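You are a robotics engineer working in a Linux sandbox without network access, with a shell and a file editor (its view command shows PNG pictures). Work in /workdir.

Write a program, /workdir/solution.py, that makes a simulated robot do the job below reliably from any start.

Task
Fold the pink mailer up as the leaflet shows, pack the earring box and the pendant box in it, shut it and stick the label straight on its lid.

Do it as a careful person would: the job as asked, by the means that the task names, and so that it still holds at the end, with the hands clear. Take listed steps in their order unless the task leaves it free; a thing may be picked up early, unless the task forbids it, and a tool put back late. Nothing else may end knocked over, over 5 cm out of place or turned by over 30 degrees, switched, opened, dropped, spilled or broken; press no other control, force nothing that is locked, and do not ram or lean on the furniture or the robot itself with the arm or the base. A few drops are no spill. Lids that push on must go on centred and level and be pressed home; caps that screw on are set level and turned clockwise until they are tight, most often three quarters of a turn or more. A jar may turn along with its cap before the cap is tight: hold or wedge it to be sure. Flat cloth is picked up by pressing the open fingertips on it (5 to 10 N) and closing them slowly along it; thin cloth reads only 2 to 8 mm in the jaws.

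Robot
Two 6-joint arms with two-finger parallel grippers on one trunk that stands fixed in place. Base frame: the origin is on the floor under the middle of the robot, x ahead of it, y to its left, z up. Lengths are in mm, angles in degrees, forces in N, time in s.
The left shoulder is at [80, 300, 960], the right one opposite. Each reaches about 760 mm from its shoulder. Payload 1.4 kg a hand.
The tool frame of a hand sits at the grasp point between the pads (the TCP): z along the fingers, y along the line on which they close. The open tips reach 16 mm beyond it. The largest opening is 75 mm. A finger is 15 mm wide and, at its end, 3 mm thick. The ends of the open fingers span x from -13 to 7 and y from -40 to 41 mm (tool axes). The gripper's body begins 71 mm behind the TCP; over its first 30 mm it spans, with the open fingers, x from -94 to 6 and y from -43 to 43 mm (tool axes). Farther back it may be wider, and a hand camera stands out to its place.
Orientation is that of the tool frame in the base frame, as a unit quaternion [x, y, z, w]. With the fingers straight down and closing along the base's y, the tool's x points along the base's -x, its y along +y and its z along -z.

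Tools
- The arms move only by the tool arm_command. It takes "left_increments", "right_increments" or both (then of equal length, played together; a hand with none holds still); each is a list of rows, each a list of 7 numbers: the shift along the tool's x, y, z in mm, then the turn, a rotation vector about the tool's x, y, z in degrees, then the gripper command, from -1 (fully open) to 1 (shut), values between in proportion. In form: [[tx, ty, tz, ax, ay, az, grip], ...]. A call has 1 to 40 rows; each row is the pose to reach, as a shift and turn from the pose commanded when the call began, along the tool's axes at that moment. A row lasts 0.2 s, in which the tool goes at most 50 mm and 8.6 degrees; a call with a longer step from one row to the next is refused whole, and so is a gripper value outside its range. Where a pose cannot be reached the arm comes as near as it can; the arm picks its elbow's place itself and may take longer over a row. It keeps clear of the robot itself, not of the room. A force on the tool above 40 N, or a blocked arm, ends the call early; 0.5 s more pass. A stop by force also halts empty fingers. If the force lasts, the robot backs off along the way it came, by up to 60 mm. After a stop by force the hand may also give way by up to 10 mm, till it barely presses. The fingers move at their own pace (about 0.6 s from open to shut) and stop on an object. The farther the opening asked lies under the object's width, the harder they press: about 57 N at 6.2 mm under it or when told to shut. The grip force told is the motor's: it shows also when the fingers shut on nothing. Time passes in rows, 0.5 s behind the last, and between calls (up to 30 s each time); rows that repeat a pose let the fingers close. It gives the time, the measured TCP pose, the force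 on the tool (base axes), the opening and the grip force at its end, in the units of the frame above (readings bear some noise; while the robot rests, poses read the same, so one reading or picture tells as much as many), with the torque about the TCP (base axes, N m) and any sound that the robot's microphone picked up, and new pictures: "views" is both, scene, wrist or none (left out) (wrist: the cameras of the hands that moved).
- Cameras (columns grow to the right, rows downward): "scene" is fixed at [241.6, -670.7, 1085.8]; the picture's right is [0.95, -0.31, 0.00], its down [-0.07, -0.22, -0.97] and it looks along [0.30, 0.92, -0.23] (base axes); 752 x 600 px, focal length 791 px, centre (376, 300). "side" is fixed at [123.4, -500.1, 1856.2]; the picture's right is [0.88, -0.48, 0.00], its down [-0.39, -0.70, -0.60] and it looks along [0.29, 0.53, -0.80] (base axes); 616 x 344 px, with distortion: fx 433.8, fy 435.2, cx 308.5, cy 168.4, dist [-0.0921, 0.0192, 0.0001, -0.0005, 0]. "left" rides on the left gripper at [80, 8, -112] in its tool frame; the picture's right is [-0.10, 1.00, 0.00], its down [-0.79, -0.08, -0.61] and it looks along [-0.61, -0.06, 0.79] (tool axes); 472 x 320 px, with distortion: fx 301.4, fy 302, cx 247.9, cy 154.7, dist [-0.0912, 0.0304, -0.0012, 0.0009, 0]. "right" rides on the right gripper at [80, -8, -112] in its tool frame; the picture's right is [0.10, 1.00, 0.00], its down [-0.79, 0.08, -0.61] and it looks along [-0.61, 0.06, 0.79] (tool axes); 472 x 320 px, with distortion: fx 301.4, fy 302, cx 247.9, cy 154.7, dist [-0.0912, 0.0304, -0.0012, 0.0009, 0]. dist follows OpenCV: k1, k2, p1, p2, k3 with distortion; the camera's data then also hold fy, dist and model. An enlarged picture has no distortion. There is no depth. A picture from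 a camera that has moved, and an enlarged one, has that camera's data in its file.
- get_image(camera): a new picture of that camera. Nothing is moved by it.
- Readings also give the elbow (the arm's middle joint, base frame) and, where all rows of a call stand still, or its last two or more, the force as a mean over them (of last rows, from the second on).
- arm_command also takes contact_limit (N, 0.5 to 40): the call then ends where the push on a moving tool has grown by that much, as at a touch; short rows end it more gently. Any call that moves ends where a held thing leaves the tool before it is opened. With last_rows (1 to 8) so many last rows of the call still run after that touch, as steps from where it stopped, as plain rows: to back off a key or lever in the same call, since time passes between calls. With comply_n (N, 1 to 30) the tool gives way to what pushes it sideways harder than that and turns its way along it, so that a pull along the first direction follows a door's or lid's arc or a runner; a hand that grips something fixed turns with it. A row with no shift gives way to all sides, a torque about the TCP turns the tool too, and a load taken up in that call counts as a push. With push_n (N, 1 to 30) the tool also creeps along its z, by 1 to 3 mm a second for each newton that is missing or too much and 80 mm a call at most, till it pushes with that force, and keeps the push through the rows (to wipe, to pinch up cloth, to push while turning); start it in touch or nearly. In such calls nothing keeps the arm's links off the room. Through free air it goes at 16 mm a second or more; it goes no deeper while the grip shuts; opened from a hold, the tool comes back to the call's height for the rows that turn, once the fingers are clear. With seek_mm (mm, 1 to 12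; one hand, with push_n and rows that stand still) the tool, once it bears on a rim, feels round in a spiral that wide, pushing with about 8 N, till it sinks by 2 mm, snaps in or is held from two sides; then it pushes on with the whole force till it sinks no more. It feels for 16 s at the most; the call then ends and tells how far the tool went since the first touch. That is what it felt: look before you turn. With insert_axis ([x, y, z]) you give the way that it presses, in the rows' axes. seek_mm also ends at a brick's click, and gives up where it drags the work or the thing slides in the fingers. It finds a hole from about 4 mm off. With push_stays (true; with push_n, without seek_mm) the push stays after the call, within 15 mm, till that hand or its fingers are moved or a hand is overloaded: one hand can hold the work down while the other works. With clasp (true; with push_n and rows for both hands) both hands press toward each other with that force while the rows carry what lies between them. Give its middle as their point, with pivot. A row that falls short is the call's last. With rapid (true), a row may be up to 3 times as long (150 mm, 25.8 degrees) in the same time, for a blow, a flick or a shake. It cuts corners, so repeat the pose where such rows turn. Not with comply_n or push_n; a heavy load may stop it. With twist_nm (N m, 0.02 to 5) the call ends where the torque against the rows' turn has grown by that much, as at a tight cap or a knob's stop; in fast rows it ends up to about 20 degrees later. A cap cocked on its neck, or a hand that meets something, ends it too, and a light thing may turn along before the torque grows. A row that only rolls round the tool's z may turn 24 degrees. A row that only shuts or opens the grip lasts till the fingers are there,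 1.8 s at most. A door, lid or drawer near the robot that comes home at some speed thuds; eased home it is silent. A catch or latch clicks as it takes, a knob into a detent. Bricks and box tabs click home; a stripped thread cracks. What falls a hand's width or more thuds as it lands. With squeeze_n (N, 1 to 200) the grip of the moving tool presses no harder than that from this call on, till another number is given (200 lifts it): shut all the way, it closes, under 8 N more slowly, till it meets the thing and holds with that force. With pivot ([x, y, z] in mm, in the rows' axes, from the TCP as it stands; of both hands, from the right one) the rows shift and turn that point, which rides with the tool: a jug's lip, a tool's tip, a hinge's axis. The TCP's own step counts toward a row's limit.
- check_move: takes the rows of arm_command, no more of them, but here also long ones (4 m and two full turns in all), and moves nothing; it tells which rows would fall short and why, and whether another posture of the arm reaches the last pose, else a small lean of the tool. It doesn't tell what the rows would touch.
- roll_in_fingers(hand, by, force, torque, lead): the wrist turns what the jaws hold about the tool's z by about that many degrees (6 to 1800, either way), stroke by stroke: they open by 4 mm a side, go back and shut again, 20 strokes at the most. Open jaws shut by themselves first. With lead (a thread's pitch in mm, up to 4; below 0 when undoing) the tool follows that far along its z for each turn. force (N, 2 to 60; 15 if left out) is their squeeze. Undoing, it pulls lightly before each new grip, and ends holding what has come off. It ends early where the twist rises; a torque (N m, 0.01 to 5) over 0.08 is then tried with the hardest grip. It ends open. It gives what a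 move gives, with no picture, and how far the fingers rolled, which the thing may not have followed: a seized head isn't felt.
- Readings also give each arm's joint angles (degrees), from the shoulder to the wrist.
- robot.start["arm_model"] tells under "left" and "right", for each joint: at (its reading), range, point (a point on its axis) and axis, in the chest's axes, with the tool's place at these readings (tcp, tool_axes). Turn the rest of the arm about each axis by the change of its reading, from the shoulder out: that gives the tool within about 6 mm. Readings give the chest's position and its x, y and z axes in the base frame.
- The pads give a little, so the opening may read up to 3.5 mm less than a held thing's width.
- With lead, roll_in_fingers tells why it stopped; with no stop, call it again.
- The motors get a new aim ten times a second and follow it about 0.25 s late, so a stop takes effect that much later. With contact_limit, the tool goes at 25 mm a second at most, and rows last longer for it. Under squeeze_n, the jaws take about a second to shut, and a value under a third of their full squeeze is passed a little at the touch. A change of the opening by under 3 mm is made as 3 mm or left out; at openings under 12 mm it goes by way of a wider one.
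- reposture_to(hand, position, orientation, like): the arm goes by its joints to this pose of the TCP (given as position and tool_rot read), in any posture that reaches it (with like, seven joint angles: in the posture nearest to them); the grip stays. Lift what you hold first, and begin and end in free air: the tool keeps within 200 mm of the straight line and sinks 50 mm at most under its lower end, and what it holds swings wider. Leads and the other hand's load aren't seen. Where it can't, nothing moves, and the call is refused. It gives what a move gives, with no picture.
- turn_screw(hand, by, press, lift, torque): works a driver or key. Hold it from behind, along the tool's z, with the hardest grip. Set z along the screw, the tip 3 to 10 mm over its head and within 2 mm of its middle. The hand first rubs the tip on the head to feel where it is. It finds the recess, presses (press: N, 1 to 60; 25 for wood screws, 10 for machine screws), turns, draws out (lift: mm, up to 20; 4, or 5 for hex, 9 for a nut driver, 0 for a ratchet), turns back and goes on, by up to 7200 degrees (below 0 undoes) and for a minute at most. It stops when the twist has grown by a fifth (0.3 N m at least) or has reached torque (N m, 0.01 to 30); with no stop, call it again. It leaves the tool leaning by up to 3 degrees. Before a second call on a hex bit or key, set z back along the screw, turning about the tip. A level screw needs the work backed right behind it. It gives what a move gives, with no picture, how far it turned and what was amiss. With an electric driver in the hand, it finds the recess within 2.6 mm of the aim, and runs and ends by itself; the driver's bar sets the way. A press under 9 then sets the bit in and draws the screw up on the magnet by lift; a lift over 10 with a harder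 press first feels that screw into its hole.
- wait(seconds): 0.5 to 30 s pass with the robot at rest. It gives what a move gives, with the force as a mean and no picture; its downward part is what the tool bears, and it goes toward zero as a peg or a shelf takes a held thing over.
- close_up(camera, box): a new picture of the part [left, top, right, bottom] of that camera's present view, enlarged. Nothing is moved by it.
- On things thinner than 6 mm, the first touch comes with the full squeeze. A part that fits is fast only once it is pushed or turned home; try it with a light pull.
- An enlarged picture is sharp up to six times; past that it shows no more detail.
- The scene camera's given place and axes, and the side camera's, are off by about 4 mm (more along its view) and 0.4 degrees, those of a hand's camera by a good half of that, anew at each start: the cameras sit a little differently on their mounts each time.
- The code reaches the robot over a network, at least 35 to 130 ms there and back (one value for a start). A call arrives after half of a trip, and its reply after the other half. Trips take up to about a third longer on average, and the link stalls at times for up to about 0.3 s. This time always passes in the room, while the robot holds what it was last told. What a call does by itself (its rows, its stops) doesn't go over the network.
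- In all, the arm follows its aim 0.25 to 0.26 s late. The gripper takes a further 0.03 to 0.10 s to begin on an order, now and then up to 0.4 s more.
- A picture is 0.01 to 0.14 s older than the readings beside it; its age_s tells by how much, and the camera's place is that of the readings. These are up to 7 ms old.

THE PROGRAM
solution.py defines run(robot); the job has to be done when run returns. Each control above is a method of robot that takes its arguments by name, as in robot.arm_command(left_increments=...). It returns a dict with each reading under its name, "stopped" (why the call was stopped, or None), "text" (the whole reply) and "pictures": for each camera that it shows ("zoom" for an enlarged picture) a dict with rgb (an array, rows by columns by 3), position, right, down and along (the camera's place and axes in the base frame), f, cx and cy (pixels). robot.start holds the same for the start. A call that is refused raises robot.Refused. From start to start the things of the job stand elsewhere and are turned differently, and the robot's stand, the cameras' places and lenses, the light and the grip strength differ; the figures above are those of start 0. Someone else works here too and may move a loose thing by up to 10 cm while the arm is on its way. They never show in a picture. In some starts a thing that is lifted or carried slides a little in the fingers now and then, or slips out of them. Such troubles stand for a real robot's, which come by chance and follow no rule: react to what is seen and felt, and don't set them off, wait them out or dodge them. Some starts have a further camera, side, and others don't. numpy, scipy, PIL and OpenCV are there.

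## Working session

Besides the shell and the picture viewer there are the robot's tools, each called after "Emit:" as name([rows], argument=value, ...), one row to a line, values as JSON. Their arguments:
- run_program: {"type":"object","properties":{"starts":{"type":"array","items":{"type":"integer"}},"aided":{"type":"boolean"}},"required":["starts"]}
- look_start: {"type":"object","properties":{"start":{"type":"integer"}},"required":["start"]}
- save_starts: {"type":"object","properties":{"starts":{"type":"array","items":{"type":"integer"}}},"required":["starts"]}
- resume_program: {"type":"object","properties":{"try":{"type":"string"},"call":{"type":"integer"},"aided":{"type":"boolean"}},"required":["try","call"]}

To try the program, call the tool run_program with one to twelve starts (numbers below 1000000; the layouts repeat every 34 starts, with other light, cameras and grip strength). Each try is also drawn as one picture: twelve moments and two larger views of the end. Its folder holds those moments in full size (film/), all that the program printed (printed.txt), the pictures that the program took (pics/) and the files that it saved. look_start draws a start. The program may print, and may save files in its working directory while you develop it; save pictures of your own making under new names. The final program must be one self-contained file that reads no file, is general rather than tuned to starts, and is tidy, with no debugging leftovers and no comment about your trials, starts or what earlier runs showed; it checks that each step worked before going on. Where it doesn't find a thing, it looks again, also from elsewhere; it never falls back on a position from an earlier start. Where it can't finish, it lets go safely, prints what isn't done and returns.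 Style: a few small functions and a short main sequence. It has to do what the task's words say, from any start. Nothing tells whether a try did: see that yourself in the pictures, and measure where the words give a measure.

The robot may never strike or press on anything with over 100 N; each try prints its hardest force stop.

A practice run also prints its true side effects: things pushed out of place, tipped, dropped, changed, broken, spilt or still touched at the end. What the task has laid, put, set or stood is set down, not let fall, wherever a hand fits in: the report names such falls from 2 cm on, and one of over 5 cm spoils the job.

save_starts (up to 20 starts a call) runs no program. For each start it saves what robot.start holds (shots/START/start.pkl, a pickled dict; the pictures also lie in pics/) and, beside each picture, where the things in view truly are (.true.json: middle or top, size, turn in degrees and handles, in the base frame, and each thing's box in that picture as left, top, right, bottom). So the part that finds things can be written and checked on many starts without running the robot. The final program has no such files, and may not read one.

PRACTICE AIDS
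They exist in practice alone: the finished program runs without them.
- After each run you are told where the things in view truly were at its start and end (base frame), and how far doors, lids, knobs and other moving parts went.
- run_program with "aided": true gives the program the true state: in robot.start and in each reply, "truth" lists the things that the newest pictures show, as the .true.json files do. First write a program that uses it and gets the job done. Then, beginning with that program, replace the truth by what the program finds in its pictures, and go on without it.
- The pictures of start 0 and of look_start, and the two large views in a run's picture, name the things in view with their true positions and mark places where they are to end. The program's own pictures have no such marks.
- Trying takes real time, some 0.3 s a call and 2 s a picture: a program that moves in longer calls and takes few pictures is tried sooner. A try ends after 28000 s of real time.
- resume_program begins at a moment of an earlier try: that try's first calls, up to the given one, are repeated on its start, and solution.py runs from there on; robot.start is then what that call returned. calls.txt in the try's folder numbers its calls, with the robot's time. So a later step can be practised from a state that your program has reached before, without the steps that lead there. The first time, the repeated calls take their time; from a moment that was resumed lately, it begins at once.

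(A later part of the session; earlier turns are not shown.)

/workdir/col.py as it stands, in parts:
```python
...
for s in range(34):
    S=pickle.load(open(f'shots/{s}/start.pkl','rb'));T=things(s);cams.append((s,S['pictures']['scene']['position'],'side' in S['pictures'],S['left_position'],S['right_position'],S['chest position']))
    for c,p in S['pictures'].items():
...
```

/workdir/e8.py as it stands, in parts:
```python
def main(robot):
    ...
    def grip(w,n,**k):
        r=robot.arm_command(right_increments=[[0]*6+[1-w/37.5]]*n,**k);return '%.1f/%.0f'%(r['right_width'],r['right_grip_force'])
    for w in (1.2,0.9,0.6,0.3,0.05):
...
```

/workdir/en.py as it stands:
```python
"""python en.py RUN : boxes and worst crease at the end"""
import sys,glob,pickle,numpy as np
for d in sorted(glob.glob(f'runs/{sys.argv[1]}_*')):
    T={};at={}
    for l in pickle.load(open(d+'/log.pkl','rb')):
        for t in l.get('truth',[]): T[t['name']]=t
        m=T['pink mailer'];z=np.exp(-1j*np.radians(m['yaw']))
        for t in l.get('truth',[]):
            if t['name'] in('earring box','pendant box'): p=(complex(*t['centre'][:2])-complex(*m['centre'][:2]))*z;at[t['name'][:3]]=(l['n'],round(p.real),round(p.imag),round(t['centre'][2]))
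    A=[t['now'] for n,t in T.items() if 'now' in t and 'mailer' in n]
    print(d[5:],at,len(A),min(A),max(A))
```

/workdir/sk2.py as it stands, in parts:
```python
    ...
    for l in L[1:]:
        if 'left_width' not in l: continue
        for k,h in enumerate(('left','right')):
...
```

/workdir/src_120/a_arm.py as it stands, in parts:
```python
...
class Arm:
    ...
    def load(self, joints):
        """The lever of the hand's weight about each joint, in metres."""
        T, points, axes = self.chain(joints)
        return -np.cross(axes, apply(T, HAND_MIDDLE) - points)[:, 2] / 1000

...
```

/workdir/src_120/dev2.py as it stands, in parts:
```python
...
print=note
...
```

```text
truly, at the end (base frame, mm): pink mailer middle [378.0, 21.0, 741.0], turned -97.0 degrees; earring box middle [377.0, 57.0, 751.0], turned -96.0 degrees; pink mailer inside top [382.0, 20.0, 742.0], turned -97.0 degrees; pendant box middle [373.0, -7.0, 751.0], turned -98.0 degrees; label middle [370.0, -5.0, 798.0], turned -97.0 degrees; pink mailer right wall top middle [368.0, -57.0, 799.0], turned to 88.2 degrees (shut 90.0, open 0.0); pink mailer left wall top middle [387.0, 99.0, 799.0], turned to 88.8 degrees (shut 90.0, open 0.0); pink mailer left front ear middle [358.0, 102.0, 769.0], turned to 89.4 degrees (shut 90.0, open 0.0); pink mailer right front ear middle [340.0, -54.0, 769.0], turned to 89.4 degrees (shut 90.0, open 0.0); pink mailer right outer wall middle [368.0, -60.0, 770.0], turned to 89.5 degrees (shut 90.0, open 0.0); pink mailer right inner wall middle [369.0, -54.0, 771.0], turned to 91.1 degrees (shut 90.0, open 0.0); pink mailer right lid wing middle [369.0, -51.0, 775.0], turned to 90.7 degrees (shut 90.0, open 0.0); pink mailer left outer wall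 middle [387.0, 101.0, 770.0], turned to 89.5 degrees (shut 90.0, open 0.0); pink mailer left lid wing middle [386.0, 93.0, 775.0], turned to 89.0 degrees (shut 90.0, open 0.0); pink mailer left inner wall middle [386.0, 96.0, 771.0], turned to 90.5 degrees (shut 90.0, open 0.0); black clay slug middle [385.0, -370.0, 747.0], turned -90.0 degrees
truly, parts that move: pink mailer front wall turns from 90 (shut) to 0 (open) degrees: 0 at the start, 0 to 163.7 on the way, 89.3 at the end; pink mailer right front ear turns from 90 (shut) to 0 (open) degrees: -0 at the start, -77.9 to 172.1 on the way, 89.4 at the end; pink mailer left inner wall turns from 90 (shut) to 0 (open) degrees: -0 at the start, -0 to 105.9 on the way, 90.5 at the end; pink mailer left wall top turns from 90 (shut) to 0 (open) degrees: -0 at the start, -0 to 100.3 on the way, 88.8 at the end; pink mailer left back ear turns from 90 (shut) to 0 (open) degrees: 0 at the start, -0.4 to 172 on the way, 89.5 at the end; pink mailer left outer wall turns from 90 (shut) to 0 (open) degrees: -0 at the start, -0.4 to 89.7 on the way, 89.5 at the end; pink mailer right outer wall turns from 90 (shut) to 0 (open) degrees: -0 at the start, -0 to 90.4 on the way, 89.5 at the end; pink mailer right wall top turns from 90 (shut) to 0 (open) degrees: -0 at the start, -0.1 to 100.4 on the way, 88.2 at the end
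385 DONE

start 260: the program ran to its end; ended at 1046 s after 411 calls; force stops 0; side effects: none; picture: runs/120_start260/film.png
truly, at the start (base frame, mm): pink mailer middle [457.0, 38.0, 741.0], turned -114.0 degrees; earring box middle [399.0, 332.0, 749.0], turned 50.0 degrees; pink mailer inside top [461.0, 36.0, 742.0], turned -114.0 degrees; pendant box middle [689.0, 155.0, 749.0], turned 10.0 degrees; label middle [646.0, -229.0, 802.0], turned -114.0 degrees; pink mailer left front ear middle [426.0, 161.0, 741.0], turned to -0.0 degrees (shut 90.0, open 0.0); pink mailer right inner wall middle [388.0, -120.0, 741.0], turned to -0.0 degrees (shut 90.0, open 0.0); pink mailer front wall middle [384.0, 70.0, 741.0], turned to 0.0 degrees (shut 90.0, open 0.0); pink mailer right wall top middle [400.0, -92.0, 741.0], turned to -0.0 degrees (shut 90.0, open 0.0); pink mailer right front ear middle [345.0, -23.0, 741.0], turned to -0.0 degrees (shut 90.0, open 0.0); pink mailer right outer wall middle [413.0, -63.0, 741.0], turned to -0.0 degrees (shut 90.0, open 0.0); pink mailer left outer wall middle [501.0, 138.0, 741.0], turned to -0.0 degrees (shut 90.0, open 0.0); pink mailer left wall top middle [514.0, 167.0, 741.0], turned to -0.0 degrees (shut 90.0, open 0.0); pink mailer left inner wall middle [526.0, 195.0, 741.0], turned to -0.0 degrees (shut 90.0, open 0.0); pink mailer right back ear middle [488.0, -86.0, 741.0], turned to 0.0 degrees (shut 90.0, open 0.0); daisy clay bead middle [485.0, 370.0, 748.0], turned -90.0 degrees
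truly, at the end (base frame, mm): pink mailer middle [442.0, -1.0, 741.0], turned -103.0 degrees; earring box middle [450.0, 35.0, 751.0], turned 75.0 degrees; pink mailer inside top [446.0, -2.0, 742.0], turned -103.0 degrees; pendant box middle [432.0, -30.0, 751.0], turned 75.0 degrees; label middle [436.0, -23.0, 798.0], turned -103.0 degrees; pink mailer right wall top middle [424.0, -78.0, 799.0], turned to 87.9 degrees (shut 90.0, open 0.0); pink mailer left wall top middle [460.0, 76.0, 799.0], turned to 89.5 degrees (shut 90.0, open 0.0); pink mailer right outer wall middle [423.0, -80.0, 770.0], turned to 89.5 degrees (shut 90.0, open 0.0); pink mailer left front ear middle [431.0, 82.0, 769.0], turned to 89.4 degrees (shut 90.0, open 0.0); pink mailer right front ear middle [395.0, -71.0, 769.0], turned to 89.4 degrees (shut 90.0, open 0.0); pink mailer right inner wall middle [424.0, -75.0, 771.0], turned to 91.4 degrees (shut 90.0, open 0.0); pink mailer right lid wing middle [425.0, -71.0, 775.0], turned to 90.7 degrees (shut 90.0, open 0.0); pink mailer right back ear middle [451.0, -84.0, 768.0], turned to 89.5 degrees (shut 90.0, open 0.0); pink mailer left outer wall middle [460.0, 78.0, 770.0], turned to 89.5 degrees (shut 90.0, open 0.0); pink mailer left lid wing middle [458.0, 70.0, 775.0], turned to 89.0 degrees (shut 90.0, open 0.0); pink mailer left inner wall middle [459.0, 73.0, 771.0], turned to 89.8 degrees (shut 90.0, open 0.0)
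truly, parts that move: pink mailer left front ear turns from 90 (shut) to 0 (open) degrees: -0 at the start, -76.5 to 172.1 on the way, 89.4 at the end; pink mailer right inner wall turns from 90 (shut) to 0 (open) degrees: -0 at the start, -0.5 to 104.8 on the way, 91.4 at the end; pink mailer front wall turns from 90 (shut) to 0 (open) degrees: 0 at the start, 0 to 163.3 on the way, 89.3 at the end; pink mailer right wall top turns from 90 (shut) to 0 (open) degrees: -0 at the start, -0.7 to 100.3 on the way, 87.9 at the end; pink mailer right front ear turns from 90 (shut) to 0 (open) degrees: -0 at the start, -76.5 to 172.1 on the way, 89.4 at the end; pink mailer right outer wall turns from 90 (shut) to 0 (open) degrees: -0 at the start, -1.2 to 90.4 on the way, 89.5 at the end; pink mailer left outer wall turns from 90 (shut) to 0 (open) degrees: -0 at the start, -0 to 89.7 on the way, 89.5 at the end; pink mailer left wall top turns from 90 (shut) to 0 (open) degrees: -0 at the start, -0 to 101.4 on the way, 89.5 at the end
411 DONE

start 261: the program ran to its end; ended at 1040 s after 395 calls; force stops 0; side effects: none; picture: runs/120_start261/film.png
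truly, at the start (base frame, mm): pink mailer middle [297.0, -32.0, 741.0], turned -77.0 degrees; earring box middle [383.0, 261.0, 749.0], turned -177.0 degrees; pink mailer inside top [301.0, -31.0, 742.0], turned -77.0 degrees; pendant box middle [493.0, 202.0, 749.0], turned 30.0 degrees; label middle [532.0, -274.0, 802.0], turned -51.0 degrees; pink mailer right outer wall middle [322.0, -139.0, 741.0], turned to -0.0 degrees (shut 90.0, open 0.0); pink mailer right wall top middle [329.0, -169.0, 741.0], turned to -0.0 degrees (shut 90.0, open 0.0); pink mailer right front ear middle [244.0, -148.0, 741.0], turned to -0.0 degrees (shut 90.0, open 0.0); pink mailer right back ear middle [396.0, -112.0, 741.0], turned to 0.0 degrees (shut 90.0, open 0.0); pink mailer right inner wall middle [336.0, -199.0, 741.0], turned to -0.0 degrees (shut 90.0, open 0.0); pink mailer left inner wall middle [257.0, 136.0, 741.0], turned to -0.0 degrees (shut 90.0, open 0.0); pink mailer left back ear middle [350.0, 84.0, 741.0], turned to 0.0 degrees (shut 90.0, open 0.0); pink mailer front wall middle [219.0, -50.0, 741.0], turned to 0.0 degrees (shut 90.0, open 0.0); pink mailer left wall top middle [264.0, 106.0, 741.0], turned to -0.0 degrees (shut 90.0, open 0.0); pink mailer back wall middle [375.0, -13.0, 741.0], turned to -0.0 degrees (shut 90.0, open 0.0); pink mailer left lid wing middle [431.0, 97.0, 741.0], turned to 0.0 degrees (shut 90.0, open 0.0)
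truly, at the end (base frame, mm): pink mailer middle [403.0, -34.0, 741.0], turned -78.0 degrees; earring box middle [394.0, 4.0, 751.0], turned 102.0 degrees; pink mailer inside top [407.0, -33.0, 742.0], turned -78.0 degrees; pendant box middle [402.0, -59.0, 751.0], turned 101.0 degrees; label middle [408.0, -54.0, 798.0], turned -78.0 degrees; pink mailer left wall top middle [386.0, 43.0, 799.0], turned to 91.3 degrees (shut 90.0, open 0.0); black clay slug middle [335.0, -420.0, 747.0], turned -90.0 degrees; pink mailer right wall top middle [420.0, -111.0, 799.0], turned to 89.2 degrees (shut 90.0, open 0.0); pink mailer left outer wall middle [385.0, 45.0, 770.0], turned to 89.5 degrees (shut 90.0, open 0.0); pink mailer right front ear middle [391.0, -117.0, 769.0], turned to 89.4 degrees (shut 90.0, open 0.0); pink mailer left front ear middle [357.0, 37.0, 769.0], turned to 89.4 degrees (shut 90.0, open 0.0); daisy clay bead middle [335.0, 370.0, 748.0], turned -90.0 degrees; pink mailer left inner wall middle [386.0, 40.0, 771.0], turned to 87.9 degrees (shut 90.0, open 0.0); pink mailer left lid wing middle [387.0, 37.0, 775.0], turned to 90.7 degrees (shut 90.0, open 0.0); pink mailer left back ear middle [413.0, 49.0, 768.0], turned to 89.5 degrees (shut 90.0, open 0.0); purple clay slug middle [405.0, -425.0, 747.0], turned -90.0 degrees
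truly, parts that move: pink mailer right outer wall turns from 90 (shut) to 0 (open) degrees: -0 at the start, -0.1 to 90.4 on the way, 89.5 at the end; pink mailer right wall top turns from 90 (shut) to 0 (open) degrees: -0 at the start, -0 to 100.4 on the way, 89.2 at the end; pink mailer right front ear turns from 90 (shut) to 0 (open) degrees: -0 at the start, -75.3 to 172.1 on the way, 89.4 at the end; pink mailer right back ear turns from 90 (shut) to 0 (open) degrees: 0 at the start, 0 to 172 on the way, 89.5 at the end; pink mailer right inner wall turns from 90 (shut) to 0 (open) degrees: -0 at the start, -0 to 104.2 on the way, 90.1 at the end; pink mailer left inner wall turns from 90 (shut) to 0 (open) degrees: -0 at the start, -0 to 104.9 on the way, 87.9 at the end; pink mailer left back ear turns from 90 (shut) to 0 (open) degrees: 0 at the start, -1.6 to 172 on the way, 89.5 at the end; pink mailer front wall turns from 90 (shut) to 0 (open) degrees: 0 at the start, 0 to 162.8 on the way, 89.4 at the end
395 DONE

start 262: the program ran to its end; ended at 1221 s after 477 calls; force stops 0; side effects: bead pen leaflet was pushed out of place; picture: runs/120_start262/film.png
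truly, at the start (base frame, mm): pink mailer middle [486.0, -43.0, 741.0], turned 42.0 degrees; earring box middle [556.0, 199.0, 749.0], turned 174.0 degrees; pink mailer inside top [483.0, -40.0, 742.0], turned 42.0 degrees; pendant box middle [408.0, 251.0, 749.0], turned -147.0 degrees; label middle [465.0, -300.0, 802.0], turned -50.0 degrees; pink mailer left back ear middle [359.0, -51.0, 741.0], turned to 0.0 degrees (shut 90.0, open 0.0); pink mailer left inner wall middle [358.0, -157.0, 741.0], turned to -0.0 degrees (shut 90.0, open 0.0); pink mailer left wall top middle [381.0, -137.0, 741.0], turned to -0.0 degrees (shut 90.0, open 0.0); pink mailer left outer wall middle [404.0, -116.0, 741.0], turned to -0.0 degrees (shut 90.0, open 0.0); pink mailer left lid wing middle [309.0, 14.0, 741.0], turned to 0.0 degrees (shut 90.0, open 0.0); pink mailer tuck flap middle [330.0, 132.0, 741.0], turned to -0.0 degrees (shut 90.0, open 0.0); pink mailer back wall middle [433.0, 17.0, 741.0], turned to -0.0 degrees (shut 90.0, open 0.0); pink mailer left front ear middle [463.0, -168.0, 741.0], turned to -0.0 degrees (shut 90.0, open 0.0); pink mailer lid middle [380.0, 76.0, 741.0], turned to -0.0 degrees (shut 90.0, open 0.0); pink mailer right lid wing middle [449.0, 139.0, 741.0], turned to 0.0 degrees (shut 90.0, open 0.0); daisy clay bead middle [335.0, 320.0, 748.0], turned -90.0 degrees
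truly, at the end (base frame, mm): pink mailer middle [431.0, -16.0, 741.0], turned -80.0 degrees; earring box middle [428.0, 22.0, 751.0], turned -171.0 degrees; pink mailer inside top [435.0, -15.0, 742.0], turned -80.0 degrees; label middle [433.0, -35.0, 798.0], turned -81.0 degrees; daisy clay bead middle [335.0, 320.0, 748.0], turned -90.0 degrees; label stand middle [466.0, -299.0, 771.0], turned -50.0 degrees; white clay bead middle [405.0, 320.0, 745.0], turned -90.0 degrees; pink mailer left wall top middle [418.0, 62.0, 799.0], turned to 89.0 degrees (shut 90.0, open 0.0); pink mailer right wall top middle [445.0, -93.0, 799.0], turned to 89.4 degrees (shut 90.0, open 0.0); pink mailer right front ear middle [416.0, -98.0, 769.0], turned to 89.4 degrees (shut 90.0, open 0.0); teal clay bead middle [475.0, 320.0, 745.0], turned -90.0 degrees; pink clay bead middle [405.0, 380.0, 746.0], turned -90.0 degrees; pink mailer left front ear middle [389.0, 57.0, 769.0], turned to 89.4 degrees (shut 90.0, open 0.0); pink mailer left outer wall middle [418.0, 64.0, 770.0], turned to 89.5 degrees (shut 90.0, open 0.0); pink mailer right outer wall middle [445.0, -95.0, 770.0], turned to 89.5 degrees (shut 90.0, open 0.0); pink mailer left inner wall middle [418.0, 59.0, 771.0], turned to 90.2 degrees (shut 90.0, open 0.0)
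truly, parts that move: pink mailer left back ear turns from 90 (shut) to 0 (open) degrees: 0 at the start, -1.8 to 172 on the way, 89.5 at the end; pink mailer left inner wall turns from 90 (shut) to 0 (open) degrees: -0 at the start, -0 to 105.6 on the way, 90.2 at the end; pink mailer left wall top turns from 90 (shut) to 0 (open) degrees: -0 at the start, -0 to 100.8 on the way, 89 at the end; pink mailer left outer wall turns from 90 (shut) to 0 (open) degrees: -0 at the start, -0.1 to 89.7 on the way, 89.5 at the end; pink mailer left lid wing turns from 90 (shut) to 0 (open) degrees: 0 at the start, 0 to 172 on the way, 90.2 at the end; pink mailer tuck flap turns from 90 (shut) to 0 (open) degrees: -0 at the start, -0.7 to 124.6 on the way, 88.2 at the end; pink mailer back wall turns from 90 (shut) to 0 (open) degrees: -0 at the start, -0.8 to 92.1 on the way, 91 at the end; pink mailer left front ear turns from 90 (shut) to 0 (open) degrees: -0 at the start, -72.7 to 172.1 on the way, 89.4 at the end
477 DONE

start 263: the program ran to its end; ended at 967 s after 371 calls; force stops 0; side effects: none; picture: runs/120_start263/film.png
truly, at the start (base frame, mm): pink mailer middle [483.0, 71.0, 741.0], turned -99.0 degrees; earring box middle [491.0, 302.0, 750.0], turned -65.0 degrees; pink mailer inside top [487.0, 71.0, 742.0], turned -99.0 degrees; pendant box middle [603.0, 193.0, 750.0], turned -32.0 degrees; label middle [470.0, -285.0, 802.0], turned -112.0 degrees; pink mailer left front ear middle [421.0, 183.0, 741.0], turned to -0.0 degrees (shut 90.0, open 0.0); pink mailer right front ear middle [391.0, -16.0, 741.0], turned to -0.0 degrees (shut 90.0, open 0.0); pink mailer right inner wall middle [457.0, -98.0, 741.0], turned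 to -0.0 degrees (shut 90.0, open 0.0); pink mailer right wall top middle [462.0, -68.0, 741.0], turned to -0.0 degrees (shut 90.0, open 0.0); pink mailer right outer wall middle [466.0, -37.0, 741.0], turned to -0.0 degrees (shut 90.0, open 0.0); pink mailer front wall middle [405.0, 84.0, 741.0], turned to 0.0 degrees (shut 90.0, open 0.0); pink mailer left wall top middle [505.0, 211.0, 741.0], turned to -0.0 degrees (shut 90.0, open 0.0); pink mailer left outer wall middle [500.0, 180.0, 741.0], turned to -0.0 degrees (shut 90.0, open 0.0); pink mailer left inner wall middle [510.0, 241.0, 741.0], turned to -0.0 degrees (shut 90.0, open 0.0); daisy clay bead middle [485.0, 370.0, 748.0], turned -90.0 degrees; label stand middle [472.0, -286.0, 771.0], turned -112.0 degrees
truly, at the end (base frame, mm): pink mailer middle [422.0, 31.0, 741.0], turned -81.0 degrees; earring box middle [412.0, 65.0, 751.0], turned 8.0 degrees; pendant box middle [426.0, 1.0, 751.0], turned -82.0 degrees; label middle [423.0, 5.0, 798.0], turned -81.0 degrees; pink mailer left wall top middle [410.0, 109.0, 799.0], turned to 88.7 degrees (shut 90.0, open 0.0); label stand middle [472.0, -286.0, 771.0], turned -112.0 degrees; pink mailer right wall top middle [434.0, -47.0, 799.0], turned to 89.1 degrees (shut 90.0, open 0.0); pink mailer right front ear middle [405.0, -51.0, 769.0], turned to 89.4 degrees (shut 90.0, open 0.0); pink mailer left front ear middle [381.0, 104.0, 769.0], turned to 89.4 degrees (shut 90.0, open 0.0); pink mailer left outer wall middle [410.0, 111.0, 770.0], turned to 89.5 degrees (shut 90.0, open 0.0); pink mailer left inner wall middle [411.0, 106.0, 771.0], turned to 90.6 degrees (shut 90.0, open 0.0); pink mailer left lid wing middle [411.0, 102.0, 775.0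], turned to 90.8 degrees (shut 90.0, open 0.0); pink mailer right outer wall middle [434.0, -49.0, 770.0], turned to 89.5 degrees (shut 90.0, open 0.0); pink mailer right lid wing middle [433.0, -41.0, 775.0], turned to 89.0 degrees (shut 90.0, open 0.0); pink mailer right inner wall middle [433.0, -44.0, 771.0], turned to 90.2 degrees (shut 90.0, open 0.0); pink mailer left back ear middle [438.0, 113.0, 768.0], turned to 89.5 degrees (shut 90.0, open 0.0)
truly, parts that move: pink mailer left front ear turns from 90 (shut) to 0 (open) degrees: -0 at the start, -75.8 to 172.1 on the way, 89.4 at the end; pink mailer right front ear turns from 90 (shut) to 0 (open) degrees: -0 at the start, -75.8 to 172.1 on the way, 89.4 at the end; pink mailer right inner wall turns from 90 (shut) to 0 (open) degrees: -0 at the start, -0 to 105.3 on the way, 90.2 at the end; pink mailer right wall top turns from 90 (shut) to 0 (open) degrees: -0 at the start, -0 to 103.3 on the way, 89.1 at the end; pink mailer right outer wall turns from 90 (shut) to 0 (open) degrees: -0 at the start, -1 to 90.4 on the way, 89.5 at the end; pink mailer front wall turns from 90 (shut) to 0 (open) degrees: 0 at the start, 0 to 163 on the way, 89.4 at the end; pink mailer left wall top turns from 90 (shut) to 0 (open) degrees: -0 at the start, -0 to 100.6 on the way, 88.7 at the end; pink mailer left outer wall turns from 90 (shut) to 0 (open) degrees: -0 at the start, -0 to 89.7 on the way, 89.5 at the end
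371 DONE

start 264: the program ran to its end; ended at 1005 s after 383 calls; force stops 0; side effects: none; picture: runs/120_start264/film.png
truly, at the start (base frame, mm): pink mailer middle [485.0, -81.0, 741.0], turned -76.0 degrees; earring box middle [471.0, 241.0, 749.0], turned -131.0 degrees; pink mailer inside top [489.0, -80.0, 742.0], turned -76.0 degrees; pendant box middle [616.0, 203.0, 749.0], turned -37.0 degrees; label middle [456.0, -356.0, 802.0], turned -87.0 degrees; pink mailer right front ear middle [432.0, -197.0, 741.0], turned to -0.0 degrees (shut 90.0, open 0.0); pink mailer front wall middle [407.0, -100.0, 741.0], turned to 0.0 degrees (shut 90.0, open 0.0); label stand middle [458.0, -356.0, 771.0], turned -87.0 degrees; pink mailer right outer wall middle [511.0, -188.0, 741.0], turned to -0.0 degrees (shut 90.0, open 0.0); pink mailer right wall top middle [518.0, -218.0, 741.0], turned to -0.0 degrees (shut 90.0, open 0.0); pink mailer right inner wall middle [525.0, -248.0, 741.0], turned to -0.0 degrees (shut 90.0, open 0.0); pink mailer left front ear middle [385.0, -1.0, 741.0], turned to -0.0 degrees (shut 90.0, open 0.0); pen finial middle [475.0, 450.0, 747.0], turned -90.0 degrees; pink mailer right back ear middle [585.0, -160.0, 741.0], turned to 0.0 degrees (shut 90.0, open 0.0); brass spacer bead middle [475.0, 540.0, 744.0], turned -90.0 degrees; pink mailer left outer wall middle [459.0, 26.0, 741.0], turned to -0.0 degrees (shut 90.0, open 0.0)
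truly, at the end (base frame, mm): pink mailer middle [409.0, 0.0, 741.0], turned -99.0 degrees; earring box middle [412.0, 36.0, 751.0], turned -99.0 degrees; pink mailer inside top [413.0, -1.0, 742.0], turned -99.0 degrees; pendant box middle [403.0, -29.0, 751.0], turned -101.0 degrees; label middle [407.0, -23.0, 798.0], turned -99.0 degrees; pink mailer right wall top middle [397.0, -78.0, 799.0], turned to 88.5 degrees (shut 90.0, open 0.0); pink mailer left wall top middle [421.0, 77.0, 799.0], turned to 89.9 degrees (shut 90.0, open 0.0); pink mailer left front ear middle [392.0, 82.0, 769.0], turned to 89.4 degrees (shut 90.0, open 0.0); pink mailer right front ear middle [368.0, -74.0, 769.0], turned to 89.4 degrees (shut 90.0, open 0.0); pink mailer right outer wall middle [397.0, -81.0, 770.0], turned to 89.5 degrees (shut 90.0, open 0.0); pink mailer right inner wall middle [398.0, -75.0, 771.0], turned to 90.8 degrees (shut 90.0, open 0.0); pink mailer right lid wing middle [398.0, -72.0, 775.0], turned to 90.9 degrees (shut 90.0, open 0.0); label stand middle [458.0, -356.0, 771.0], turned -87.0 degrees; pink mailer left outer wall middle [421.0, 80.0, 770.0], turned to 89.5 degrees (shut 90.0, open 0.0); pink mailer right back ear middle [425.0, -82.0, 768.0], turned to 89.5 degrees (shut 90.0, open 0.0); pink mailer left lid wing middle [420.0, 72.0, 775.0], turned to 89.0 degrees (shut 90.0, open 0.0)
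truly, parts that move: pink mailer right front ear turns from 90 (shut) to 0 (open) degrees: -0 at the start, -75.4 to 172.1 on the way, 89.4 at the end; pink mailer front wall turns from 90 (shut) to 0 (open) degrees: 0 at the start, 0 to 162.8 on the way, 89.3 at the end; pink mailer right outer wall turns from 90 (shut) to 0 (open) degrees: -0 at the start, -0 to 90.3 on the way, 89.5 at the end; pink mailer right wall top turns from 90 (shut) to 0 (open) degrees: -0 at the start, -0 to 100.2 on the way, 88.5 at the end; pink mailer right inner wall turns from 90 (shut) to 0 (open) degrees: -0 at the start, -0 to 105.4 on the way, 90.8 at the end; pink mailer left front ear turns from 90 (shut) to 0 (open) degrees: -0 at the start, -75.4 to 172.1 on the way, 89.4 at the end; pink mailer right back ear turns from 90 (shut) to 0 (open) degrees: 0 at the start, 0 to 172 on the way, 89.5 at the end; pink mailer left outer wall turns from 90 (shut) to 0 (open) degrees: -0 at the start, -0.4 to 89.7 on the way, 89.5 at the end
383 DONE

start 265: the program ran to its end; ended at 941 s after 358 calls; force stops 0; side effects: none; picture: runs/120_start265/film.png
truly, at the start (base frame, mm): pink mailer middle [403.0, 132.0, 741.0], turned -57.0 degrees; earring box middle [505.0, 365.0, 749.0], turned -135.0 degrees; pink mailer inside top [406.0, 134.0, 742.0], turned -57.0 degrees; pendant box middle [631.0, 223.0, 751.0], turned -27.0 degrees; label middle [577.0, -230.0, 802.0], turned -109.0 degrees; pink mailer right front ear middle [391.0, 5.0, 741.0], turned to -0.0 degrees (shut 90.0, open 0.0); pink mailer left wall top middle [327.0, 251.0, 741.0], turned to -0.0 degrees (shut 90.0, open 0.0); pink mailer left outer wall middle [343.0, 225.0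, 741.0], turned to -0.0 degrees (shut 90.0, open 0.0); pink mailer front wall middle [336.0, 89.0, 741.0], turned to 0.0 degrees (shut 90.0, open 0.0); pink mailer left inner wall middle [310.0, 277.0, 741.0], turned to -0.0 degrees (shut 90.0, open 0.0); pink mailer left front ear middle [283.0, 174.0, 741.0], turned to -0.0 degrees (shut 90.0, open 0.0); pink mailer right wall top middle [479.0, 13.0, 741.0], turned to -0.0 degrees (shut 90.0, open 0.0); pink mailer right outer wall middle [462.0, 39.0, 741.0], turned to 0.0 degrees (shut 90.0, open 0.0); pink mailer right inner wall middle [496.0, -13.0, 741.0], turned to -0.0 degrees (shut 90.0, open 0.0); pink mailer left back ear middle [414.0, 259.0, 741.0], turned to 0.0 degrees (shut 90.0, open 0.0); pink mailer back wall middle [470.0, 175.0, 741.0], turned to -0.0 degrees (shut 90.0, open 0.0)
truly, at the end (base frame, mm): pink mailer middle [388.0, 24.0, 741.0], turned -93.0 degrees; earring box middle [388.0, 61.0, 751.0], turned -93.0 degrees; pendant box middle [386.0, -7.0, 751.0], turned -96.0 degrees; label middle [389.0, 1.0, 798.0], turned -94.0 degrees; pink mailer right wall top middle [384.0, -55.0, 799.0], turned to 89.7 degrees (shut 90.0, open 0.0); pink mailer left wall top middle [392.0, 103.0, 799.0], turned to 88.8 degrees (shut 90.0, open 0.0); pink mailer left front ear middle [363.0, 104.0, 769.0], turned to 89.4 degrees (shut 90.0, open 0.0); pink mailer right front ear middle [355.0, -53.0, 769.0], turned to 89.4 degrees (shut 90.0, open 0.0); pink mailer right outer wall middle [384.0, -57.0, 770.0], turned to 89.5 degrees (shut 90.0, open 0.0); pink mailer left outer wall middle [393.0, 105.0, 770.0], turned to 89.5 degrees (shut 90.0, open 0.0); pink mailer left lid wing middle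 [392.0, 97.0, 775.0], turned to 89.0 degrees (shut 90.0, open 0.0); pink mailer right inner wall middle [384.0, -52.0, 771.0], turned to 89.6 degrees (shut 90.0, open 0.0); pink mailer right lid wing middle [384.0, -48.0, 775.0], turned to 90.8 degrees (shut 90.0, open 0.0); pink mailer left inner wall middle [392.0, 100.0, 771.0], turned to 90.5 degrees (shut 90.0, open 0.0); pink mailer left back ear middle [421.0, 101.0, 768.0], turned to 89.5 degrees (shut 90.0, open 0.0); daisy clay bead middle [435.0, 420.0, 748.0], turned -90.0 degrees
truly, parts that move: pink mailer right front ear turns from 90 (shut) to 0 (open) degrees: -0 at the start, -75.5 to 172.1 on the way, 89.4 at the end; pink mailer left wall top turns from 90 (shut) to 0 (open) degrees: -0 at the start, -0 to 100.1 on the way, 88.8 at the end; pink mailer left outer wall turns from 90 (shut) to 0 (open) degrees: -0 at the start, -0 to 90.3 on the way, 89.5 at the end; pink mailer front wall turns from 90 (shut) to 0 (open) degrees: 0 at the start, 0 to 162.8 on the way, 89.4 at the end; pink mailer left inner wall turns from 90 (shut) to 0 (open) degrees: -0 at the start, -0 to 105.6 on the way, 90.5 at the end; pink mailer left front ear turns from 90 (shut) to 0 (open) degrees: -0 at the start, -75.5 to 172.1 on the way, 89.4 at the end; pink mailer right wall top turns from 90 (shut) to 0 (open) degrees: -0 at the start, -0 to 100.7 on the way, 89.7 at the end; pink mailer right outer wall turns from 90 (shut) to 0 (open) degrees: 0 at the start, -0.1 to 89.6 on the way, 89.5 at the end
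358 DONE
```

```bash
cd /workdir && python ns.py 120 | cut -c1-220; python en.py 120 | cut -c1-200; grep -h "tucked\|WEDGED" runs/120*/notes.txt
```

```text
== 120_start249 47 calibrated 0.97 | 63 unreachable left [607. 281. 850.] [3. 65. 33. 65. 98. 22.] 1 | 152 err [2.7 0.4 -0.2] | 166 err [2.5 -0. -0.7] | 187 err [2.7 0.4 -0.2] | 203 stand the back wall up and roll a side
== 120_start254 47 calibrated 0.88 | 232 stand the back wall up and roll a side wall: the back wall has sunk back | 243 err [0.1 -11. 0.1] | 257 err [-0.2 -9.3 0.6] | 337 pack the pendant box: the left fingers stand 37.2
== 120_start256 47 calibrated 0.96 | 181 stand the back wall up and roll a side wall: the back wall has sunk back | 192 err [0.7 -7.3 -0.4] | 211 stopped in row 7 (right hand): the held thing left the tool; the commanded
== 120_start257 47 calibrated 0.95 | 190 stand the back wall up and roll a side wall: the back wall has sunk back | 201 err [-0.1 -11.4 0.2] | 401 DONE
== 120_start258 47 calibrated 0.96 | 190 stand the back wall up and roll a side wall: the back wall has sunk back | 201 err [-0.4 -4.8 0.1] | 397 DONE
== 120_start259 47 calibrated 0.94 | 186 stand the back wall up and roll a side wall: the back wall has sunk back | 197 err [-0.2 -10.2 0.4] | 239 SHORT left row 4 (row 4: the arm would meet the other arm; short by 5.0 m
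== 120_start260 47 calibrated 0.96 | 200 stand the back wall up and roll a side wall: the back wall has sunk back | 211 err [-0.2 -2.5 -0.4] | 411 DONE
== 120_start261 47 calibrated 0.97 | 395 DONE
== 120_start262 47 calibrated 0.95 | 51 put the earring box aside: the left fingers stand 28.6 mm apart | 253 stand the back wall up and roll a side wall: the back wall has sunk back | 264 err [0.9 -12. 0.1] | 477 err [-
== 120_start263 47 calibrated 0.96 | 353 stopped in row 6 (right hand): the held thing left the tool; the commanded pose is now | 371 DONE
== 120_start264 47 calibrated 0.95 | 188 stand the back wall up and roll a side wall: the back wall has sunk back | 199 err [-0.3 -9.8 0.6] | 383 DONE
== 120_start265 47 calibrated 0.87 | 358 DONE
120_start249 {'ear': (372, -48, 9, 751), 'pen': (372, -72, 368, 749)} 16 0.4 92.1
120_start254 {'ear': (460, -39, -2, 751), 'pen': (460, 29, 1, 751)} 16 87.4 91.9
120_start256 {'ear': (362, -337, -101, 749), 'pen': (362, -383, 140, 749)} 16 -0.2 90.2
120_start257 {'ear': (401, -37, -3, 751), 'pen': (401, 30, -3, 751)} 16 87.7 91.5
120_start258 {'ear': (397, -38, 0, 751), 'pen': (397, 30, 2, 751)} 16 88.1 91.4
120_start259 {'ear': (385, -36, -5, 751), 'pen': (385, 28, -2, 751)} 16 88.2 91.2
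120_start260 {'ear': (411, -37, 0, 751), 'pen': (411, 31, -3, 751)} 16 87.9 91.4
120_start261 {'ear': (395, -39, -1, 751), 'pen': (395, 24, -6, 751)} 16 87.9 91.5
120_start262 {'ear': (477, -38, 4, 751), 'pen': (453, 29, 4, 751)} 16 88.2 91.4
120_start263 {'ear': (371, -35, -5, 751), 'pen': (371, 30, -1, 751)} 16 88.1 91.5
120_start264 {'ear': (383, -36, -3, 751), 'pen': (383, 30, -1, 751)} 16 88.3 91.3
120_start265 {'ear': (358, -37, -2, 751), 'pen': (358, 31, 0, 751)} 16 88.1 91.5
428 tucked 4.5  Lid85 Tk94 M366,28,-92
369 tucked 4.2  Lid88 Tk91
365 tucked 6.0  Lid88 Tk92
353 tucked 5.7  Lid87 Tk92
379 tucked 5.2  Lid86 Tk93 M446,1,-103
363 tucked 5.5  Lid86 Tk94
445 tucked 6.2  Lid86 Tk93
338 tucked 4.8  Lid85 Tk94
351 tucked 5.9  Lid89 Tk90
326 tucked 6.6  Lid85 Tk94 M391,24,-94
```

```bash
cd /workdir && awk '$1>=268 && $1<=345' runs/120_start249/notes.txt | grep -v "^[0-9]* fit" | cut -c1-170 | head -50; echo ======; awk '$1>=170 && $1<=240' runs/120_start256/notes.txt | cut -c1-170 | head -40; echo =====;  awk '$1>=47 && $1<=175' runs/120_start262/notes.txt | grep -v "^[0-9]* \(arc\|fit\)" | cut -c1-150 | head -50
```

```text
276 err [ 0.9  0.2 -0.5]   
276 pack the earring box 0.02 [-1]  
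280 gripped [-0.   1.3  0.3] 
281 box 48.7  
284 box 48.7  
291 err [1.2 0.5 0.2]   
293 inside 0.61  
294 pack the pendant box 0.00 [1]  
298 gripped [ 1.7 -1.6  0.1] 
299 box 46.6  
302 box 46.6  M324,-76,-62
324 err [ 0.1 -1.8 -0. ]   
325 SHORT left  row 17 (row 17: the arm would meet the other arm; short by 12.0 mm and 2.0 degrees)  M325,-208,-57
325 pack the pendant box: the arm cannot get there  
326 SHORT left  row 1 (row 1: the arm would meet the other arm; short by 9.0 mm and 1.0 degrees)  
332 astray: [7.4 9.6 2.6]  M331,-228,-58
333 now [3.5 3.8 3.7]  
337 err [-0.1 -2.3 -0.7]   
337 unreachable left [ 301. -156.  859.] [ 64.  67.  25.  85. 108.  82.] -7  
338 SHORT left  row 18 (row 18: the arm would meet the robot's body; short by 7.0 mm and 1.0 degrees)  Lid9 lW7 M324,-268,-40
338 pack the pendant box: the arm cannot get there  
338 unreachable left [ 275. -140.  830.] [ 66.  69.  31.  86. 108.  87.] -1  
339 !! the left forearm leant on something, up to 9 N   Lid1 Tk3 lW1 M322,-280,-30
339 unreachable left [ 275. -140.  833.] [ 66.  69.  30.  87. 108.  87.] -2  
340 SHORT left  row 3 (row 3: the arm would meet the robot's body; short by 37.0 mm and 5.0 degrees)  lW4
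340 !! the left forearm leant on something, up to 11 N   
340 unreachable left [ 267. -146.  888.] [ 67.  71.  14. 101. 108.  88.] -19  
341 !! the left forearm leant on something, up to 10 N   Tk0
345 astray: [15.4 -2.1  6.6]  
======
175 back up  B76 rBE91
179 under [115.2  -9.6   6. ] lO8 lT4 lI4
181 fit pink 348 29  
181 upright True 76.4 76.1  
181 stand the back wall up and roll a side wall: the back wall has sunk back  
192 fit pink 600 219  B33 lO0 lT-0 rBE95 M375,6,-86
192 fit pink 600 25  
192 err [ 0.7 -7.3 -0.4]   
192 stand the back wall up and roll a side wall 0.06 [1]  
202 back up  B83 rBE90 M370,6,-91
206 under [112.2  -7.2   7.7] B87 rO7 rT4 rI3 M370,10,-86
208 fit pink 400 23  
208 upright True 87.3 86.8  
209 roll  rBE110 rO85 rT55 rI59
211 stopped in row 7 (right hand): the held thing left the tool; the commanded pose is now the measured one  rBE89 rO89 rI109 M374,12,-85
213 pinched 5.7  lBE89 rT66 rI114 M371,1,-86
215 seated 5.7  
217 pinched 5.7  
219 seated 5.4  
221 pinched 6.0  
223 seated 5.4  
225 pinched 5.7  
227 seated 5.4  
229 pinched 6.6  rT63 rI117
231 seated 5.7  
233 pinched 5.7  
235 seated 5.4  
=====
47 calibrated 0.95  
47 spot earring box 0.39  
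47 spot pendant box 0.63  
47 spot label 0.67  
49 aside earring box here 1.42 best 0.10 [530 340 -90]  
51 gripped [-0.8  2.1 -1.6] 
51 put the earring box aside: the left fingers stand 28.6 mm apart  
62 err [-0.5  0.3 -0. ]   
79 spot earring box 0.42  
81 aside earring box here 1.40 best 0.09 [530 340 -90]  
83 gripped [-0.  -2.8  2.3] 
84 box 50.0  
85 box 50.0  
89 aside pendant box here 1.07 best 0.34 [510 440 -70]  
91 gripped [ 4.  -0.2  0.3] 
92 box 46.6  
93 box 46.6  
100 err [-0.8  0.4 -0. ]   
100 crease a back ear 0.00 [-1, 22, -1, -1, 25, 36, 42]  
104 edge [46.5  0.2 -0.7] 
105 pried [36.9 -1.6 30.5] rBE40
112 flat [-36.4  -6.    3.4] rBE172
120 err [0.1 0.2 0.1]   
120 room here 58.64 best 0.00 of 1000  
120 slide left [487. -38.  42.] [442. -23. -13.]  
135 err [-0.8 -0.7  0.3]   
135 room here 55.13 best 0.00 of 1000  
135 slide right [439. -18. -13.] [ 394.   -3. -123.]  
152 err [ 0.3 -1.1  0.1]   
152 stand the front wall up 0.00 [-1, 15]  
154 held 0.7 [78.2 40.7  3.3] 
158 under [51.  -1.3  5.5] F5 B3 rBE95 rO4 M397,-3,-125
163 flat [-50.5  -2.   17.8] F155 lFE-37 rFE-37
174 err [ 1.9 -1.6  0.3]   
174 room here 1.35 best 0.00 of 1000  
174 slide right [ 402.    5. -124.] [387. -10. -89.]  
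```

View /workdir/runs/120_start262/film.png

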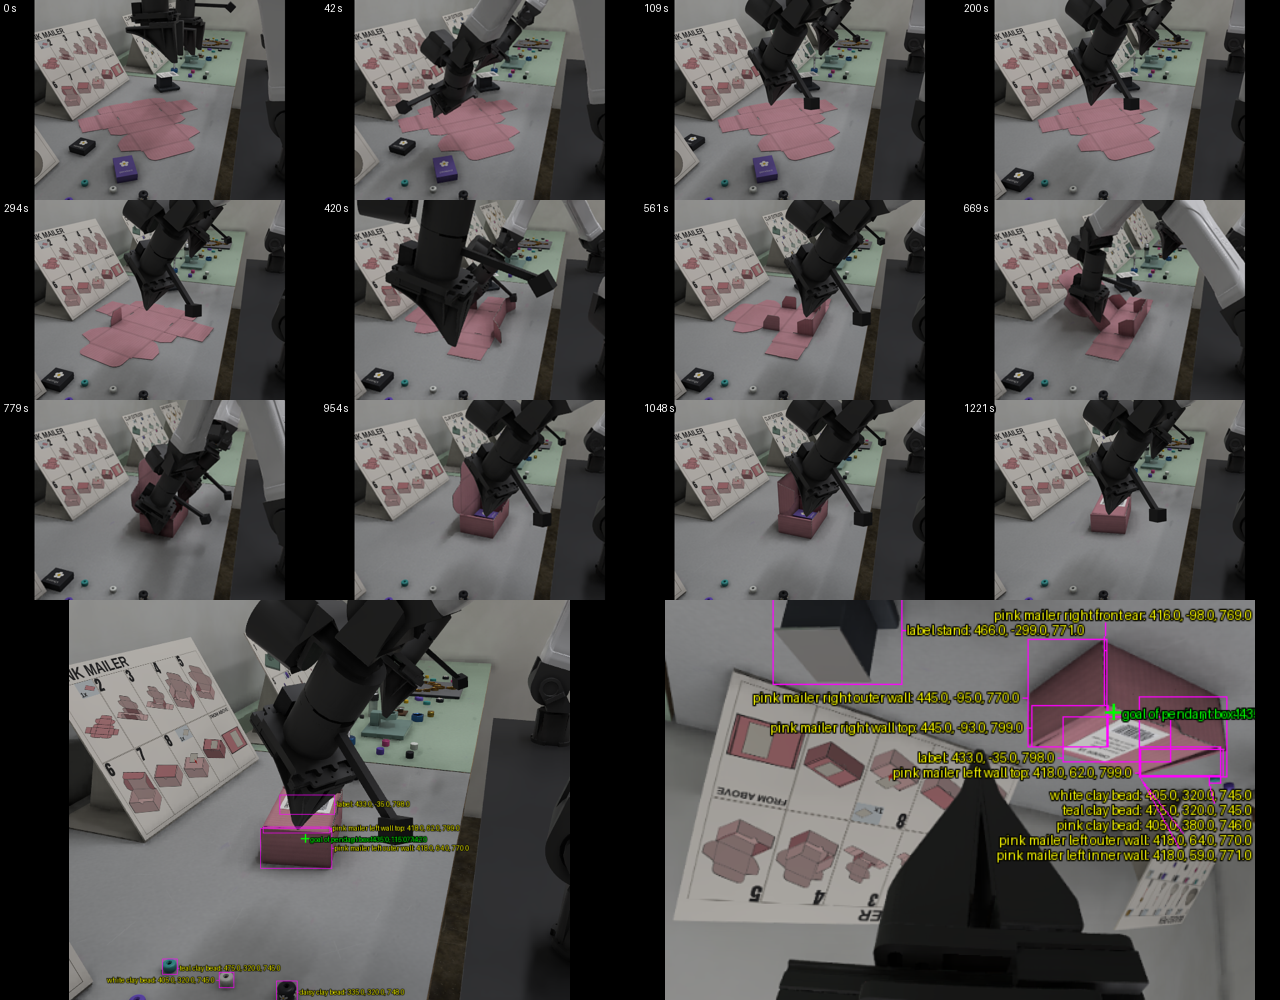

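```bash
cd /workdir && cat pv.py | head -30; python - <<'EOF'
import pickle,numpy as np
L=pickle.load(open('runs/120_start262/log.pkl','rb'))
last={}
for l in L[:101]:
    o=[]
    for t in l.get('truth',[]):
        if 'leaflet' in t['name'] or 'box' in t['name']:
            v=(*np.round(t['centre']),round(t.get('yaw',0)))
            if last.get(t['name'])!=v: o.append(f"{t['name']} {[int(x) for x in v]} {t.get('size') if t['name'] not in last else ''}");last[t['name']]=v
    if o or 47<l['n']<57 or 78<l['n']<96: print(l['n'],l['call'][:5],l.get('time_s'),np.round(l.get('left_position',0)),list(l['pictures']),o)
EOF
```

```text
"""python pv.py RUN n n n : montage of pictures by call number"""
import pickle,cv2,numpy as np,sys
L=pickle.load(open(f'/workdir/runs/{sys.argv[1]}/log.pkl','rb'));N=[int(x) for x in sys.argv[2:]]
I=[]
for l in L:
    if l['n'] in N:
        for k,p in l.get('pictures',{}).items():
            im=np.ascontiguousarray(p['rgb']);im=cv2.resize(im,(472,320)) if k!='scene' else cv2.resize(im[140:600,20:698],(472,320));cv2.putText(im,str(l['n']),(4,16),0,.6,(255,255,0),2);I.append(im)
I+=[0*I[0]]*(-len(I)%3)
cv2.imwrite('/workdir/v/a.png',np.vstack([np.hstack(I[i:i+3]) for i in range(0,len(I),3)])[...,::-1])
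0 start 0.0 [ 310.  135. 1016.] ['scene', 'right', 'left', 'side'] ['earring box [556, 199, 749, 174] [50.0, 50.0, 18.0]', 'pendant box [408, 251, 749, -147] [48.0, 75.0, 18.0]']
48 arm_c 69.9 [531. 276. 854.] [] []
49 get_i None 0 ['left'] []
50 arm_c 78.0 [553. 192. 800.] [] ['earring box [648, 207, 749, 174] ']
51 arm_c 81.8 [552. 192. 762.] [] []
52 arm_c 84.8 [550. 192. 763.] [] []
53 arm_c 86.7 [552. 182. 826.] [] []
54 arm_c 92.9 [299. 440. 967.] [] []
55 arm_c 94.9 [299. 440. 967.] [] []
56 arm_c 96.5 [299. 440. 967.] [] []
79 arm_c 135.8 [406. 191. 930.] [] []
80 arm_c 139.8 [548. 292. 904.] [] ['pen leaflet [674, 480, 873, -90] [420.0, 193.0, 265.0]']
81 get_i None 0 ['left'] []
82 arm_c 145.3 [646. 200. 822.] [] []
83 arm_c 149.1 [641. 200. 780.] [] ['earring box [650, 210, 749, 174] ']
84 arm_c 150.8 [645. 200. 826.] [] ['earring box [654, 209, 790, 174] ']
85 arm_c 155.9 [530. 331. 824.] [] ['earring box [540, 331, 790, 178] ', 'pen leaflet [643, 550, 873, -103] ']
86 arm_c 160.7 [526. 331. 786.] [] ['earring box [536, 332, 749, 178] ']
87 arm_c 162.9 [530. 332. 858.] [] []
88 arm_c 168.7 [382. 328. 844.] [] []
89 get_i None 0 ['left'] []
90 arm_c 174.7 [418. 239. 805.] [] []
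91 arm_c 178.5 [412. 239. 767.] [] ['pendant box [406, 250, 749, -148] ']
92 arm_c 180.1 [418. 239. 810.] [] ['pendant box [411, 249, 789, -148] ']
93 arm_c 186.1 [508. 447. 812.] [] ['pendant box [509, 436, 792, -72] ', 'pen leaflet [655, 559, 873, -101] ']
94 arm_c 190.9 [507. 449. 770.] [] ['pendant box [505, 437, 749, -71] ', 'pen leaflet [666, 560, 873, -99] ']
95 arm_c 193.1 [512. 450. 850.] [] []
```

```bash
cd /workdir && cat > tl.py <<'EOF'
"""python tl.py RUN from to word... : truth of named things, and the hands, call by call"""
import pickle,numpy as np,sys
L=pickle.load(open(f'runs/{sys.argv[1]}/log.pkl','rb'));last={}
for l in L:
    o=[]
    for t in l.get('truth',[]):
        if any(t['name'].endswith(w) for w in sys.argv[4:]):
            v=(*np.round(t['centre']),round(t.get('yaw',t.get('now',0))))
            if last.get(t['name'])!=v or l['n']==int(sys.argv[2]): o.append(f"{t['name'].replace('pink mailer ','')} {[int(x) for x in v]}");last[t['name']]=v
    if int(sys.argv[2])<=l['n']<=int(sys.argv[3]): print(l['n'],l['call'][:5],l.get('time_s',''),*[np.round(l[k]).astype(int) for k in('left_position','left_width','right_position','right_width') if k in l],*l['pictures'],*o)
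EOF
python tl.py 120_start249 292 325 mailer "pendant box" | cut -c1-170; python - <<'EOF'
import json,glob,numpy as np
seen={}
for f in glob.glob('shots/*/pics/*.true.json')+glob.glob('shots/*/*.true.json'):
    s=int(f.split('/')[1])%34
    T=json.load(open(f));T=T if isinstance(T,list) else T.get('things',T.get('truth',[]))
    for t in T:
        if 'leaflet' in t['name'] and 'size' in t:
            c=np.array(t['centre'][:2]);a=np.radians(t['yaw']);R=np.array([[np.cos(a),-np.sin(a)],[np.sin(a),np.cos(a)]])
            P=c+np.array([[1,-1],[-1,-1]])*np.array(t['size'][:2])/2@R.T
            seen[s,t['name'][:6]]=P.round().astype(int).tolist()
for k,v in sorted(seen.items(),key=lambda kv:min(kv[1][0][0],kv[1][1][0]))[:14]: print(k,v)
EOF
```

```text
292 arm_c 742.2 [317  99 858] 0 [ 308 -135  906] 0 pink mailer [354, 105, 741, -91] pendant box [599, 283, 749, 109]
293 get_i  left
294 arm_c 747.0 [307 349 908] 0 [ 309 -135  906] 0
295 arm_c 752.0 [543 353 860] 0 [ 309 -134  906] 0
296 get_i  left
297 arm_c 757.4 [598 280 796] 73 [ 310 -134  907] 0
298 arm_c 761.5 [595 279 760] 47 [ 310 -134  907] 0 pendant box [599, 282, 749, 109]
299 arm_c 763.3 [598 280 803] 47 [ 310 -133  907] 0 pendant box [602, 282, 790, 109]
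300 arm_c 768.6 [344 255 845] 47 [ 310 -133  908] 0 pink mailer [320, 92, 741, -66] pendant box [347, 256, 834, 90]
301 arm_c 772.4 [355  82 832] 47 [ 310 -133  908] 0 pink mailer [324, -72, 741, -63] pendant box [360, 85, 820, 90]
302 arm_c 773.9 [353  77 804] 47 [ 311 -133  908] 0 pink mailer [324, -75, 741, -62] pendant box [359, 82, 792, 90]
303 arm_c 778.7 [349  70 766] 58 [ 311 -133  908] 0 pink mailer [322, -86, 741, -59] pendant box [355, 77, 749, 90]
304 arm_c 781.1 [355  70 840] 58 [ 311 -132  909] 0 pendant box [356, 73, 749, 88]
305 arm_c 786.6 [306 348 906] 0 [ 311 -132  909] 0
306 arm_c 788.2 [306 349 906] 0 [ 311 -137  907] 0
307 get_i  left
308 get_i  right
309 get_i  scene
310 arm_c 796.3 [ 275  382 1003] 0 [ 278 -381 1004] 0
311 get_i  left
312 get_i  right
313 get_i  scene
314 arm_c 799.6 [ 405  332 1015] 0 [ 405 -329 1016] 0
315 get_i  left
316 get_i  right
317 arm_c 803.1 [ 404  127 1017] 0 [ 403 -128 1016] 0
318 get_i  left
319 get_i  right
320 arm_c 806.2 [279 147 951] 0 [ 280 -146  953] 0
321 get_i  left
322 get_i  right
323 arm_c 810.1 [311 257 909] 0 [ 280 -146  953] 0
324 arm_c 813.8 [311 257 908] 0 [ 311 -227  906] 0
325 arm_c 824.4 [288 -79 875] 0 [ 310 -227  906] 0 pink mailer [324, -207, 741, -57]
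```

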